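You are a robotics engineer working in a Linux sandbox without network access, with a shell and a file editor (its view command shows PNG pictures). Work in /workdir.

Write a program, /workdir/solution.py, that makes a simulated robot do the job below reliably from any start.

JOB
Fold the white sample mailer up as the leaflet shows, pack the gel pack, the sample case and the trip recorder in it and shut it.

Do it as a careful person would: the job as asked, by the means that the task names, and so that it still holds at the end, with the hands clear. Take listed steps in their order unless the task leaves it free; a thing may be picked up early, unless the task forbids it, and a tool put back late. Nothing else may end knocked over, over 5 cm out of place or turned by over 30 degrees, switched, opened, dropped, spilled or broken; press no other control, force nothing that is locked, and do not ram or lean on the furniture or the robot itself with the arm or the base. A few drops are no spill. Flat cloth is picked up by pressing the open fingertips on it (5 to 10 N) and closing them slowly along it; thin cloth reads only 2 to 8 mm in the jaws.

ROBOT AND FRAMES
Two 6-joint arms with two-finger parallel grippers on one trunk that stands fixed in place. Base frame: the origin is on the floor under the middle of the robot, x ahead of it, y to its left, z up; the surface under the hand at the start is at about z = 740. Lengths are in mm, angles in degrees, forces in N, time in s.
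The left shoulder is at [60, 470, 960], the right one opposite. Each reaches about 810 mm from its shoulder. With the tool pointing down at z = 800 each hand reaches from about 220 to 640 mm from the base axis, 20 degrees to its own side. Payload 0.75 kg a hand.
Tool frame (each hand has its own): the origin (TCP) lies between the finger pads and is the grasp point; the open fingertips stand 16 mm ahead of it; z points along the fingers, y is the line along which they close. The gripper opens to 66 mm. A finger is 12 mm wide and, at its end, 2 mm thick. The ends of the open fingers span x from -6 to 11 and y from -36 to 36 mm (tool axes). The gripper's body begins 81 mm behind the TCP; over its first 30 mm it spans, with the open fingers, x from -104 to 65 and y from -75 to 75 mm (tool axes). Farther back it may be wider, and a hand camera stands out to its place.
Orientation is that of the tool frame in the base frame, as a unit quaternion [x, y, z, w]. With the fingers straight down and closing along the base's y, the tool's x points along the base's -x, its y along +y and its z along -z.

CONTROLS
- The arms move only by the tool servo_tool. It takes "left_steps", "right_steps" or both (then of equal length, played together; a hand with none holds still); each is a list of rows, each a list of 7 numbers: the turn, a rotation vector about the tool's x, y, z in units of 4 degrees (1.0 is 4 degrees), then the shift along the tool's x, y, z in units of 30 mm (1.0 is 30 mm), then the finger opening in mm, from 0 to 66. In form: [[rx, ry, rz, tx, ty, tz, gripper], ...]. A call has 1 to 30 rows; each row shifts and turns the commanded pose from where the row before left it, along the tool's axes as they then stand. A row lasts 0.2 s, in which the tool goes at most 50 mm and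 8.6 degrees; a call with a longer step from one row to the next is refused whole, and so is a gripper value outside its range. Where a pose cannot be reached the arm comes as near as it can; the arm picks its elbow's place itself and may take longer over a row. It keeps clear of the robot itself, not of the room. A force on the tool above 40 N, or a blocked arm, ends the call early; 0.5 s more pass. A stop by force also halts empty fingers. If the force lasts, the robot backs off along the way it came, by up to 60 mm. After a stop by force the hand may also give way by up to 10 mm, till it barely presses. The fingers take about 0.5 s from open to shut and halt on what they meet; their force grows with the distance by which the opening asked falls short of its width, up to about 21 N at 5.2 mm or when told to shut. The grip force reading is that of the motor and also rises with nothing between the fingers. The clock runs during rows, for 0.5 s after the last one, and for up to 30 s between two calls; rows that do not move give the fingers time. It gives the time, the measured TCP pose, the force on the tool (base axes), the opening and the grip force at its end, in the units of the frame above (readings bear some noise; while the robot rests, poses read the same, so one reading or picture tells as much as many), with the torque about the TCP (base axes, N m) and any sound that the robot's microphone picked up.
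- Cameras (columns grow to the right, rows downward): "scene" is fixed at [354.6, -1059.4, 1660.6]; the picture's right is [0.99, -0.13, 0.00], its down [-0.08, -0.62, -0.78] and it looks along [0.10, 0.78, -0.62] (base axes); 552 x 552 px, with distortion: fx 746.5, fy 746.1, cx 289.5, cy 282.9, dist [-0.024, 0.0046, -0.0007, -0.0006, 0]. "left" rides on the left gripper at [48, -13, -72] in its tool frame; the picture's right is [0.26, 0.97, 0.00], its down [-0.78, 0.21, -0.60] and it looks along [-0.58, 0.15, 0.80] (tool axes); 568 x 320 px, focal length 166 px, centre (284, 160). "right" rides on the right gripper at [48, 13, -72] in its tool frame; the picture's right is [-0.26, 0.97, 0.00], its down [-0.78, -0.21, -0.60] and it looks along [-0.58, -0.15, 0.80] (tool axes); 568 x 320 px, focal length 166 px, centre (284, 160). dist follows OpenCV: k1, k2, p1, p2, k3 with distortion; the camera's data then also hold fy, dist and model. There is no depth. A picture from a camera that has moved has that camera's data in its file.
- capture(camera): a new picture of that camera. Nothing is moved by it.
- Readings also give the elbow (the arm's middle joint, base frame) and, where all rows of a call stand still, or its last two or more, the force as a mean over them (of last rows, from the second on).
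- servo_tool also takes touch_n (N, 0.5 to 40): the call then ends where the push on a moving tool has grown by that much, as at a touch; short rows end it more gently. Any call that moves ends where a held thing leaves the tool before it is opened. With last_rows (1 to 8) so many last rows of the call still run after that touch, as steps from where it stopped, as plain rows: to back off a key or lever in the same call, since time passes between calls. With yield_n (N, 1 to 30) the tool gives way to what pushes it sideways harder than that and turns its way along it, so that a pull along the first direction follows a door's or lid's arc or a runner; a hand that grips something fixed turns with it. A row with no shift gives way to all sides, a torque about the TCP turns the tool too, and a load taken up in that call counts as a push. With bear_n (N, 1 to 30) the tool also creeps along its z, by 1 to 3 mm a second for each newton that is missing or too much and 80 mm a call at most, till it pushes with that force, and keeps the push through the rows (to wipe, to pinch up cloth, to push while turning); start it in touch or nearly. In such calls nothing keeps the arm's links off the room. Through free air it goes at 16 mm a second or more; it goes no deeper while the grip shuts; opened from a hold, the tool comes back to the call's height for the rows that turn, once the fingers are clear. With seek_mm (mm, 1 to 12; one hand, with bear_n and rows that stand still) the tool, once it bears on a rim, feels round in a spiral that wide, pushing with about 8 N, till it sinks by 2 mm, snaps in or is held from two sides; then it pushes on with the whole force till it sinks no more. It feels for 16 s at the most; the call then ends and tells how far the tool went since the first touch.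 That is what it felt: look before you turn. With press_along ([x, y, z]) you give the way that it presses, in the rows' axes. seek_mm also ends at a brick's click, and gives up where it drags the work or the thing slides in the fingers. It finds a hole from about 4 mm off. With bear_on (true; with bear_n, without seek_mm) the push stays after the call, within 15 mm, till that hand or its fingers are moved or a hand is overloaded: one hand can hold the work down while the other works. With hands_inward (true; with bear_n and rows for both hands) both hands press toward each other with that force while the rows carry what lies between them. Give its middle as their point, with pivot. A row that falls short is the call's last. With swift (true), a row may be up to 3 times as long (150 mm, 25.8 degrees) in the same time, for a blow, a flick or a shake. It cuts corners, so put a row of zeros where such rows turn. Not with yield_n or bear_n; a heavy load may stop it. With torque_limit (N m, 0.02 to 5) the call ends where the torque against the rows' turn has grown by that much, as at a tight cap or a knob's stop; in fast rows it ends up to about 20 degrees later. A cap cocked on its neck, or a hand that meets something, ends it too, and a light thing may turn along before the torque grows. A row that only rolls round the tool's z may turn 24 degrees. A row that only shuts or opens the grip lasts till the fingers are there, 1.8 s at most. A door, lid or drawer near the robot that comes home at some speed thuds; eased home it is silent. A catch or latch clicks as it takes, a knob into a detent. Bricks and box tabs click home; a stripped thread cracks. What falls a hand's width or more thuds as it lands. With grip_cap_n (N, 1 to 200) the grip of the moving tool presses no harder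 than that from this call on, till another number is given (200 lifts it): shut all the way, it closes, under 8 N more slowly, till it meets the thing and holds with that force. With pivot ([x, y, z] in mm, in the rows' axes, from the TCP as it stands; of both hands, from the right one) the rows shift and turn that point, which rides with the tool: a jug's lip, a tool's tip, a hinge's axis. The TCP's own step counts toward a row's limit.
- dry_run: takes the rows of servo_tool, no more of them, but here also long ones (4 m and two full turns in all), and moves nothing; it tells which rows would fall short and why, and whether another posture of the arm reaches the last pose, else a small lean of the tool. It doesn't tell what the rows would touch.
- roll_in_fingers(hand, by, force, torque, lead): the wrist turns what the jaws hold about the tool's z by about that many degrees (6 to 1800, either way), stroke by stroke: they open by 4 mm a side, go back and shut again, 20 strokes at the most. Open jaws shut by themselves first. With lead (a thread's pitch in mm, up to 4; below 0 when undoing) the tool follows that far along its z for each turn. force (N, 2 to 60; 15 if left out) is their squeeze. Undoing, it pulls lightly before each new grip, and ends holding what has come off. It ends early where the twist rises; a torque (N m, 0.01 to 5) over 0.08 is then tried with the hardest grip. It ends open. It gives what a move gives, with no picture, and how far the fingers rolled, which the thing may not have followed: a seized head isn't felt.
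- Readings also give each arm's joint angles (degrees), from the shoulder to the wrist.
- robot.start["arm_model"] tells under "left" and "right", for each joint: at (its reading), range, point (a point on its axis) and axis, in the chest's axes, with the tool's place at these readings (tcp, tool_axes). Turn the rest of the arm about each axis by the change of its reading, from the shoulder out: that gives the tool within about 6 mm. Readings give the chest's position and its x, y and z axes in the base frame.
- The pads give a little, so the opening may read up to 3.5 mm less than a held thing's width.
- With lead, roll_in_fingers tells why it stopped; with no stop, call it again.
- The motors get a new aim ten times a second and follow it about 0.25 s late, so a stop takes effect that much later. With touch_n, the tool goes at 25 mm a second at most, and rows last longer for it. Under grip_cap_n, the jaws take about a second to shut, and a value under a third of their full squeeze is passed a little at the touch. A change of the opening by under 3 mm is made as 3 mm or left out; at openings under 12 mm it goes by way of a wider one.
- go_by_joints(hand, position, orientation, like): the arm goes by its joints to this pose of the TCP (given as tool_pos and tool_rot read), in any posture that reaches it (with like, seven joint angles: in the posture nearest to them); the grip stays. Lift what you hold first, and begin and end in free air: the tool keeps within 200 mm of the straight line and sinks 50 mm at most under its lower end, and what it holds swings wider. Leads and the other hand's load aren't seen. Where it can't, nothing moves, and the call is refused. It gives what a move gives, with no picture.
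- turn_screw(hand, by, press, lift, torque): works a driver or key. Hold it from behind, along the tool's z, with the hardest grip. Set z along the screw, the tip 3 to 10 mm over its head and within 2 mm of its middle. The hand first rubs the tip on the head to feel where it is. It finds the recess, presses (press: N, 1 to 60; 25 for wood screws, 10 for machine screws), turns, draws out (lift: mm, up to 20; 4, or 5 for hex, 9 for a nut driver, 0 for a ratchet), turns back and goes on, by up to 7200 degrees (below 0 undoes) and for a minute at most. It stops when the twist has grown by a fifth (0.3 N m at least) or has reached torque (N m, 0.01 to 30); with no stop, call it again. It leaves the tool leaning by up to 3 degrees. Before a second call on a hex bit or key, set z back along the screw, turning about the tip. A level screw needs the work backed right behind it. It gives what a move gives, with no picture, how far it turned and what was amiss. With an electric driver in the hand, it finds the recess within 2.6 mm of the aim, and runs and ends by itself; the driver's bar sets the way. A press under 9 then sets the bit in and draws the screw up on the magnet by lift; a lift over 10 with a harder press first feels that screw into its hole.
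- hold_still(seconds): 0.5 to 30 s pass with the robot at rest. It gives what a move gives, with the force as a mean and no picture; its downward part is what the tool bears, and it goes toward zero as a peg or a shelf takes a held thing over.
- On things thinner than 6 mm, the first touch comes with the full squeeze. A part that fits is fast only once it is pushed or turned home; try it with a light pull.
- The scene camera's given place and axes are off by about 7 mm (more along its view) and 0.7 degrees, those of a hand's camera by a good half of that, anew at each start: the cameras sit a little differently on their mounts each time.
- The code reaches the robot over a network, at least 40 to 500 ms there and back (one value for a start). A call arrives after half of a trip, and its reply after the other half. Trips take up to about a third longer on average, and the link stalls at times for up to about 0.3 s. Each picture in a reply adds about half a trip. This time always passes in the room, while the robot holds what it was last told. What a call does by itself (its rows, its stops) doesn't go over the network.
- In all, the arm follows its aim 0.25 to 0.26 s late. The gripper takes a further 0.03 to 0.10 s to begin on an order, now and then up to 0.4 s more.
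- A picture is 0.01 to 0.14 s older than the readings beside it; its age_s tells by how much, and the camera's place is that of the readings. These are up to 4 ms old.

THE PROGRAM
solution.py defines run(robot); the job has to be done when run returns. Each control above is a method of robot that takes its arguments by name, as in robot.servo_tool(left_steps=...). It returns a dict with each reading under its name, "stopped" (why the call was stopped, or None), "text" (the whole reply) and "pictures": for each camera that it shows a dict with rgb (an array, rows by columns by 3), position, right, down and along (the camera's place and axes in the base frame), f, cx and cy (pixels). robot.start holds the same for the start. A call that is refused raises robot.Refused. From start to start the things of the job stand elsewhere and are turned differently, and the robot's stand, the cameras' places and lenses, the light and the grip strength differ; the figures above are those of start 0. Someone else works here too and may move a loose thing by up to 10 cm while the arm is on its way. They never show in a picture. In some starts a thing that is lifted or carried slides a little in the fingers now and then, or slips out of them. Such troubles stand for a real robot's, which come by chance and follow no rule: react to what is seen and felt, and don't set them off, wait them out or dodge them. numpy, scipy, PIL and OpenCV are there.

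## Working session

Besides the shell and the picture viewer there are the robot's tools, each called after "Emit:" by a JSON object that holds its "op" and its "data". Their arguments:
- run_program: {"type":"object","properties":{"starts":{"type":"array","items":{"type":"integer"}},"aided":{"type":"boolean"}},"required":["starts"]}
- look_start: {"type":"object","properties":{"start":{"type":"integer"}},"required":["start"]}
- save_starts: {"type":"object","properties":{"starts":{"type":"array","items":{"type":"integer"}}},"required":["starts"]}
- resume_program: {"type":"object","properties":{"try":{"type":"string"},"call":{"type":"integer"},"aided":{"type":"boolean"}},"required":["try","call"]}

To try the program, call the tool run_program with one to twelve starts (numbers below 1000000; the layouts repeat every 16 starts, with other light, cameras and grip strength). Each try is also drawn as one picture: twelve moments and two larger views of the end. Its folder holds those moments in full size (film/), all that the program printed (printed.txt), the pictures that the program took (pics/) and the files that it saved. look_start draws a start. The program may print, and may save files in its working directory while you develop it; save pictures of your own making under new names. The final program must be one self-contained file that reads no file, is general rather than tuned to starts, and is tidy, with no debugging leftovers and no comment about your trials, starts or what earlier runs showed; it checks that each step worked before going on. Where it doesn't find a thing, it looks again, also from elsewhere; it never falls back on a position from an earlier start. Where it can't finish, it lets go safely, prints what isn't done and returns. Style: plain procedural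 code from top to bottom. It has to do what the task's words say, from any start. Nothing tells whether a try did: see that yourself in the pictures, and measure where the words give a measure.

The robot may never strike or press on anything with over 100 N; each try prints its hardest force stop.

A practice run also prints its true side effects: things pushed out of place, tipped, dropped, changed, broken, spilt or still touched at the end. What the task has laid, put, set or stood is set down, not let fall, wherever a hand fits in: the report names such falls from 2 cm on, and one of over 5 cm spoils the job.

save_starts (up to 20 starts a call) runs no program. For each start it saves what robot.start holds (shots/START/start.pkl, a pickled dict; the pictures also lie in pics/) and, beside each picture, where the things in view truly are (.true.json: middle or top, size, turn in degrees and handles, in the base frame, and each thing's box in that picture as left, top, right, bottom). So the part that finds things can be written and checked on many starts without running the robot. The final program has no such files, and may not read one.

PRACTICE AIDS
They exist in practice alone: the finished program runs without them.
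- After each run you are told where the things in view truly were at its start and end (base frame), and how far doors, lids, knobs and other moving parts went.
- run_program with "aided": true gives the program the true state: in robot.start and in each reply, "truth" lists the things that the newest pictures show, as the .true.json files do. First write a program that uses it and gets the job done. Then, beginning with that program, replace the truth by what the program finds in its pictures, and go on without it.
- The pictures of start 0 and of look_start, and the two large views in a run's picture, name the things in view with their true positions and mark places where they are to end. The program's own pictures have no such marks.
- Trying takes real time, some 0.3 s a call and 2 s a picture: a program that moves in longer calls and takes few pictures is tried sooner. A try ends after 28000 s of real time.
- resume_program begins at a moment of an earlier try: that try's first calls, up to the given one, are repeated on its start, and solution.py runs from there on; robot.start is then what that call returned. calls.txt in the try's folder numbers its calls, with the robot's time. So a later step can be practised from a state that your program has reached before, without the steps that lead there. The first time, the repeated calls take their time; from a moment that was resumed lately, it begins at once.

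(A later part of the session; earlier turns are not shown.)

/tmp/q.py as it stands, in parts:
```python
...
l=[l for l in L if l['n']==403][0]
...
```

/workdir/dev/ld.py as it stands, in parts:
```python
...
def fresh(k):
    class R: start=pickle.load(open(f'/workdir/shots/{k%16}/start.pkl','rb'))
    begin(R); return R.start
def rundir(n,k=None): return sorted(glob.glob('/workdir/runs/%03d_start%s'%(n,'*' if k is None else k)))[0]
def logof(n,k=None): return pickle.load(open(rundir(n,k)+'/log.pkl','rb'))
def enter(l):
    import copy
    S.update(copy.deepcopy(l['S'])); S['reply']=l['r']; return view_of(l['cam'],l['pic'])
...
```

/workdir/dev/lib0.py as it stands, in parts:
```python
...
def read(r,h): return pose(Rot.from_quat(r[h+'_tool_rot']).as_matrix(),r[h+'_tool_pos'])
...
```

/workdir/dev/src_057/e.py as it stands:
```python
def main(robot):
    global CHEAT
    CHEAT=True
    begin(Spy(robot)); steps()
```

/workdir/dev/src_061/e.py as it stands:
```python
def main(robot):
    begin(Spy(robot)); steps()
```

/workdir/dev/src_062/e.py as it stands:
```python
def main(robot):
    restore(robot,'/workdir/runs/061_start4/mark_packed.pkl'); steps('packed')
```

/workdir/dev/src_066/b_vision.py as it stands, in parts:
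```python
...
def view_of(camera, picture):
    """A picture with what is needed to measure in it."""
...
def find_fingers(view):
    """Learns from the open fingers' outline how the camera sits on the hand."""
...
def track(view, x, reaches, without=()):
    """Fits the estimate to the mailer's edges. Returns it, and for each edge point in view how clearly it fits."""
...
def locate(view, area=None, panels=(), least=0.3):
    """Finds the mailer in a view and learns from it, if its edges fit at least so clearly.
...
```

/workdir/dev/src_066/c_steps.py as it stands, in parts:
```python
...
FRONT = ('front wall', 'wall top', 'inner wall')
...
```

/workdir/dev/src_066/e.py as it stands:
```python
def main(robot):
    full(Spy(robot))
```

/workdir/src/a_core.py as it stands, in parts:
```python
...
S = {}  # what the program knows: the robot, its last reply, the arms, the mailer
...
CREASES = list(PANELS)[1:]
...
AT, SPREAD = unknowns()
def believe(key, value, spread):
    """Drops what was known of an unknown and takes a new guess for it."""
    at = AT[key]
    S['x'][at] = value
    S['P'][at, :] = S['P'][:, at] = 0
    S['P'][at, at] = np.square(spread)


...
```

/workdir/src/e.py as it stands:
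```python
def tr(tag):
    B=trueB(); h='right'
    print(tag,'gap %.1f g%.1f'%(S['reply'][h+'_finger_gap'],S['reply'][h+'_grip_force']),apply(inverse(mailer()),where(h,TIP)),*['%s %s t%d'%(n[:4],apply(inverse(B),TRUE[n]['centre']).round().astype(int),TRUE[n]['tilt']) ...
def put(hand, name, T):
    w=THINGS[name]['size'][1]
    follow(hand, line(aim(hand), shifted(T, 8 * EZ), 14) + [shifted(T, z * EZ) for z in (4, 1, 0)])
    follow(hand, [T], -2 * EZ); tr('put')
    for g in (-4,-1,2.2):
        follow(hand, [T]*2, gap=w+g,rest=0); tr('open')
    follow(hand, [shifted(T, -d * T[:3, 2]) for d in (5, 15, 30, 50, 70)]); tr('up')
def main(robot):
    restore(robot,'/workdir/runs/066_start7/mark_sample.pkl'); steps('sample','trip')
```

View /workdir/runs/069_start100/film.png

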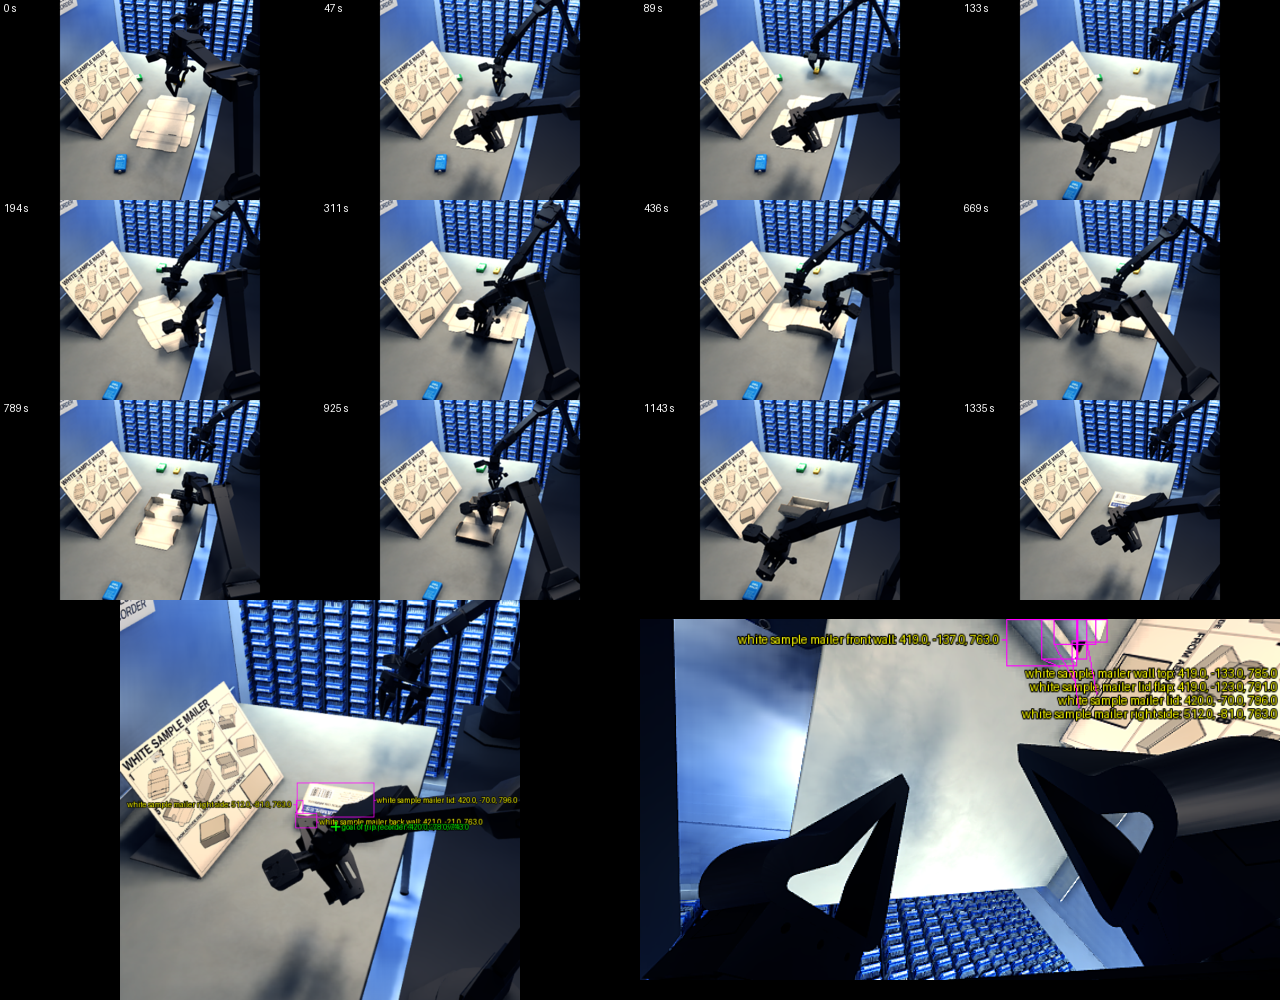

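```bash
cd /workdir; ls runs/069_start100 runs/069_start100/pics | tail -30; tail -60 runs/069_start100/calls.txt | cut -c1-200
```

```text
512_left.json
512_left.png
516_right.json
516_right.png
518_right.json
518_right.png
520_right.json
520_right.png
529_right.json
529_right.png
534_right.json
534_right.png
537_right.json
537_right.png
539_right.json
539_right.png
541_right.json
541_right.png
549_right.json
549_right.png
554_right.json
554_right.png
558_right.json
558_right.png
582_right.json
582_right.png
584_right.json
584_right.png
585_right.json
585_right.png
468 1214.1 s servo_tool
469 1215.8 s servo_tool
470 1217.1 s servo_tool
471 1217.2 s capture
472 1219.7 s servo_tool
473 1220.9 s servo_tool
474 1222.5 s servo_tool
475 1224.5 s servo_tool
476 1224.5 s capture
477 1225.8 s servo_tool
478 1230.6 s servo_tool
479 1230.7 s capture
480 1235.0 s servo_tool
481 1235.1 s capture
482 1239.3 s servo_tool
483 1239.4 s capture
484 1241.5 s servo_tool
485 1243.3 s servo_tool
486 1244.9 s servo_tool
487 1246.3 s servo_tool
488 1252.9 s servo_tool
489 1254.8 s servo_tool
490 1255.9 s servo_tool
491 1256.0 s capture
492 1258.5 s servo_tool
493 1259.7 s servo_tool
494 1261.2 s servo_tool
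495 1263.2 s servo_tool
496 1263.3 s capture
497 1264.6 s servo_tool
498 1271.2 s servo_tool
499 1271.3 s capture
500 1275.3 s servo_tool
501 1278.4 s servo_tool
502 1281.8 s servo_tool
503 1284.4 s servo_tool
504 1286.8 s servo_tool
505 1288.3 s servo_tool
506 1289.7 s servo_tool
507 1291.9 s servo_tool
508 1293.9 s servo_tool
509 1295.1 s servo_tool
510 1296.1 s servo_tool
511 1297.1 s servo_tool
512 1298.4 s servo_tool
513 1300.2 s servo_tool
514 1301.8 s servo_tool
515 1303.4 s servo_tool
516 1305.8 s servo_tool
517 1307.8 s servo_tool
518 1313.4 s hold_still
519 1316.2 s servo_tool
520 1318.8 s servo_tool
521 1322.6 s servo_tool
522 1327.4 s servo_tool
523 1327.5 s capture
524 1329.0 s servo_tool
525 1329.0 s capture
526 1330.5 s capture
527 1335.3 s servo_tool
```

```bash
cd /workdir; python3 - <<'E'
import cv2,glob,numpy as np
def last(k,n): return sorted(glob.glob(f'runs/069_start{k}/pics/*_right.png'))[-n:]
fs=last(100,6)+last(96,3)[:2]
print(fs)
ims=[cv2.imread(f) for f in fs]
cv2.imwrite('v/a.png',np.vstack([np.hstack(ims[i:i+2]) for i in range(0,8,2)]))
E
for k in 96 97 98 99 100 101 102 103 105 108 109 110; do echo $k $(grep -c hold_still runs/069_start$k/calls.txt) $(tail -70 runs/069_start$k/calls.txt | grep -c hold_still); done
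```

```text
['runs/069_start100/pics/549_right.png', 'runs/069_start100/pics/554_right.png', 'runs/069_start100/pics/558_right.png', 'runs/069_start100/pics/582_right.png', 'runs/069_start100/pics/584_right.png', 'runs/069_start100/pics/585_right.png', 'runs/069_start96/pics/517_right.png', 'runs/069_start96/pics/519_right.png']
96 12 1
97 12 1
98 13 2
99 12 1
100 12 1
101 12 1
102 12 1
103 13 2
105 12 1
108 12 1
109 12 1
110 14 1
```

View /workdir/v/a.png

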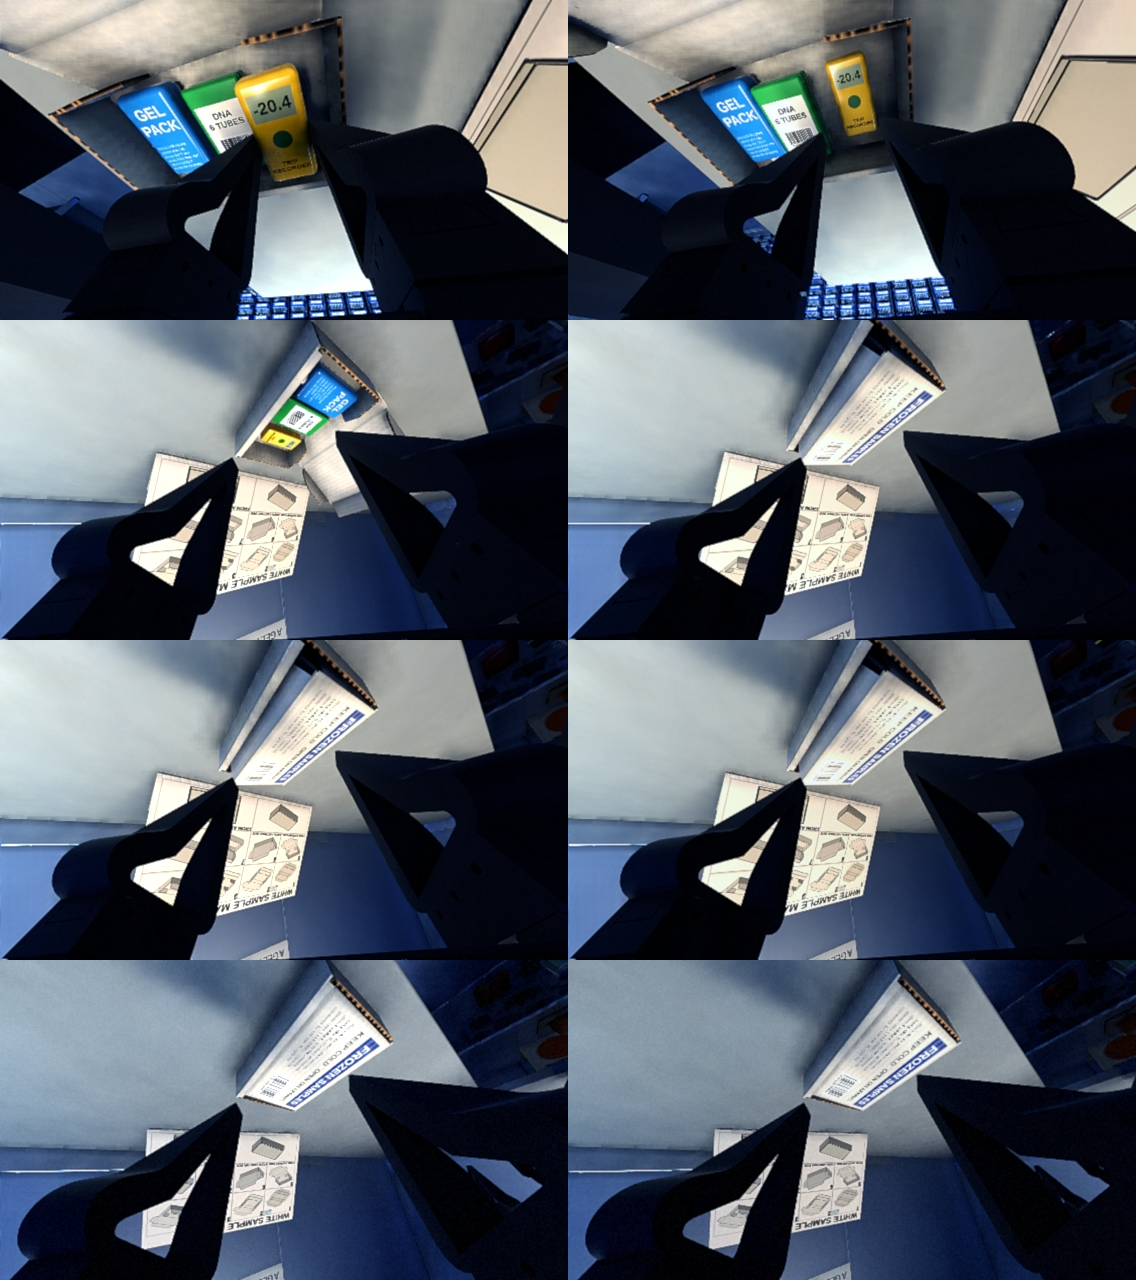

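```bash
cd /workdir; cat runs/069_start100/pics/585_right.json; cat > dev/t32.py <<'E'
exec(open('dev/ld.py').read())
import json,copy
def lid_scan(view):
    out=[]; x0,P0=S['x'].copy(),S['P'].copy()
    for lid in range(68,99,7):
        S['x'],S['P']=x0.copy(),P0.copy()
        believe('back wall',87,1); believe('lid',lid,3); believe('flap',np.interp(lid,[80,95],[92,84]),2)
        x,P,f=track(view,S['x'].copy(),(5,3,2,2))
        out.append((round(float(np.sum(f-.25)),1),round(float(x[AT['lid']][0]),1),round(float(f.mean()),2)))
    S['x'],S['P']=x0,P0
    return out
if __name__=='__main__':
  for k in (7,8,9,10,11,12,13,14,15,19,21,22):
    L=logof(66,k); l=L[-1]; v=enter(l); r=lid_scan(v)
    print(k,l['angles']['lid'],max(r),r)
E
timeout 550 python3 dev/t32.py
```

```text
{"position": [294.9, -183.2, 933.1], "right": [-0.6206, 0.7796, 0.0849], "down": [0.3349, 0.1656, 0.9276], "along": [0.7091, 0.604, -0.3639], "f": 165.7, "cx": 284.0, "cy": 160.0, "age_s": 0.021}7 95.6 (197.1, 96.4, 0.81) [(121.3, 66.6, 0.57), (126.1, 76.6, 0.62), (127.8, 82.1, 0.62), (187.3, 93.0, 0.8), (197.1, 96.4, 0.81)]
8 95.6 (124.7, 89.8, 0.63) [(112.5, 67.4, 0.55), (103.5, 74.8, 0.56), (101.8, 81.3, 0.55), (124.7, 89.8, 0.63), (123.8, 95.8, 0.61)]
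9 96.0 (194.9, 95.9, 0.86) [(117.6, 66.1, 0.58), (116.2, 74.8, 0.62), (121.2, 81.8, 0.64), (183.0, 92.5, 0.82), (194.9, 95.9, 0.86)]
10 96.0 (211.6, 96.1, 0.85) [(141.4, 66.4, 0.62), (139.9, 75.3, 0.66), (148.1, 81.9, 0.69), (202.0, 92.3, 0.82), (211.6, 96.1, 0.85)]
11 95.1 (222.9, 95.5, 0.85) [(165.9, 67.9, 0.66), (170.4, 74.8, 0.71), (172.4, 81.7, 0.72), (218.8, 91.8, 0.83), (222.9, 95.5, 0.85)]
12 96.1 (149.3, 95.9, 0.65) [(140.1, 67.1, 0.6), (125.3, 74.4, 0.59), (124.1, 82.3, 0.59), (141.1, 91.4, 0.65), (149.3, 95.9, 0.65)]
13 95.9 (205.8, 95.9, 0.84) [(142.7, 67.6, 0.63), (142.3, 74.4, 0.67), (143.5, 81.4, 0.67), (184.4, 92.0, 0.81), (205.8, 95.9, 0.84)]
14 96.0 (114.1, 95.7, 0.57) [(91.6, 67.8, 0.48), (82.6, 75.3, 0.48), (89.6, 81.6, 0.51), (99.1, 89.7, 0.54), (114.1, 95.7, 0.57)]
15 95.7 (129.3, 95.3, 0.63) [(100.3, 67.6, 0.52), (91.1, 74.9, 0.52), (99.6, 82.7, 0.55), (123.6, 89.6, 0.63), (129.3, 95.3, 0.63)]
19 96.0 (191.8, 96.1, 0.79) [(133.9, 68.9, 0.59), (126.5, 75.2, 0.61), (133.3, 82.1, 0.63), (181.5, 92.2, 0.78), (191.8, 96.1, 0.79)]
21 95.4 (229.6, 95.6, 0.88) [(166.6, 66.9, 0.66), (154.8, 74.3, 0.68), (162.8, 82.2, 0.71), (221.6, 92.3, 0.85), (229.6, 95.6, 0.88)]
22 96.1 (220.1, 96.1, 0.81) [(166.6, 67.3, 0.64), (166.6, 74.9, 0.68), (169.4, 81.5, 0.69), (215.7, 92.7, 0.8), (220.1, 96.1, 0.81)]
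```

```bash
cd /workdir; cat > dev/t33.py <<'E'
exec(open('dev/t32.py').read().split("if __name__")[0])
def pseudo(run,k,i,box):
    fresh(k); d=rundir(run,k)
    pics=sorted(glob.glob(d+'/pics/*_right.json'))
    def load(f):
        p=json.load(open(f)); p['rgb']=cv2.imread(f[:-4]+'png')[:,:,::-1].copy(); return p
    p=load(pics[i]); l=logof(66,11)[-1]
    S['reply']=l['r']; 
    v=view_of('right',p); find_fingers(v)
    for n in CREASES: believe(n,l['S']['x'][AT[n]],0.1 if n in FRONT else 2)
    believe('mailer',box,[10,10,3]); ok=locate(v,(40,8),(),0.3); print(k,ok,v['res'],S['x'][AT['mailer']])
    return v
if __name__=='__main__':
  for k,box in ((100,[420,-80,-1]),(96,[426,-52,-2]),(97,[438,-51,0])):
    v=pseudo(69,k,-1,box); r=lid_scan(v); print(max(r),r)
E
timeout 550 python3 dev/t33.py
```

```text
Traceback (most recent call last):
  File "/workdir/dev/t33.py", line 15, in <module>
    v=pseudo(69,k,-1,box); r=lid_scan(v); print(max(r),r)
  File "/workdir/dev/t33.py", line 11, in pseudo
    believe('mailer',box,[10,10,3]); ok=locate(v,(40,8),(),0.3); print(k,ok,v['res'],S['x'][AT['mailer']])
                                        ~~~~~~^^^^^^^^^^^^^^^^^
  File "z_dev", line 81, in locate
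AttributeError: type object 'R' has no attribute 'n'
```

```bash
cd /workdir; printf 'def main(robot):\n    full(Spy(robot))\n' > src/e.py && ./mk.sh
```

```text
(no output)
```

```bash
cd /workdir; sed -i 's/ok=locate(v,(40,8)/ok=_locate(v,(40,8)/' dev/t33.py; timeout 550 python3 dev/t33.py
```

```text
100 True [(0.5, 346), (0.6, 320), (0.54, 356), (0.35, 371), (0.45, 352)] [424.8 -67.1  -0.4]
(151.6, 83.1, 0.68) [(94.9, 67.7, 0.5), (103.4, 74.0, 0.55), (151.6, 83.1, 0.68), (148.9, 85.0, 0.67), (121.4, 95.9, 0.59)]
96 True [(0.56, 337), (0.81, 380), (0.67, 371), (0.61, 341), (0.42, 342)] [423.4 -51.2  -1.4]
(216.0, 95.6, 0.81) [(163.2, 69.1, 0.64), (154.2, 75.1, 0.66), (158.3, 81.4, 0.67), (211.9, 92.1, 0.82), (216.0, 95.6, 0.81)]
97 True [(0.53, 327), (0.71, 336), (0.78, 396), (0.63, 388), (0.65, 386)] [441.7 -49.   -3.2]
(213.6, 95.8, 0.79) [(139.7, 68.7, 0.58), (139.9, 75.4, 0.61), (142.0, 82.8, 0.62), (182.9, 91.5, 0.72), (213.6, 95.8, 0.79)]
```

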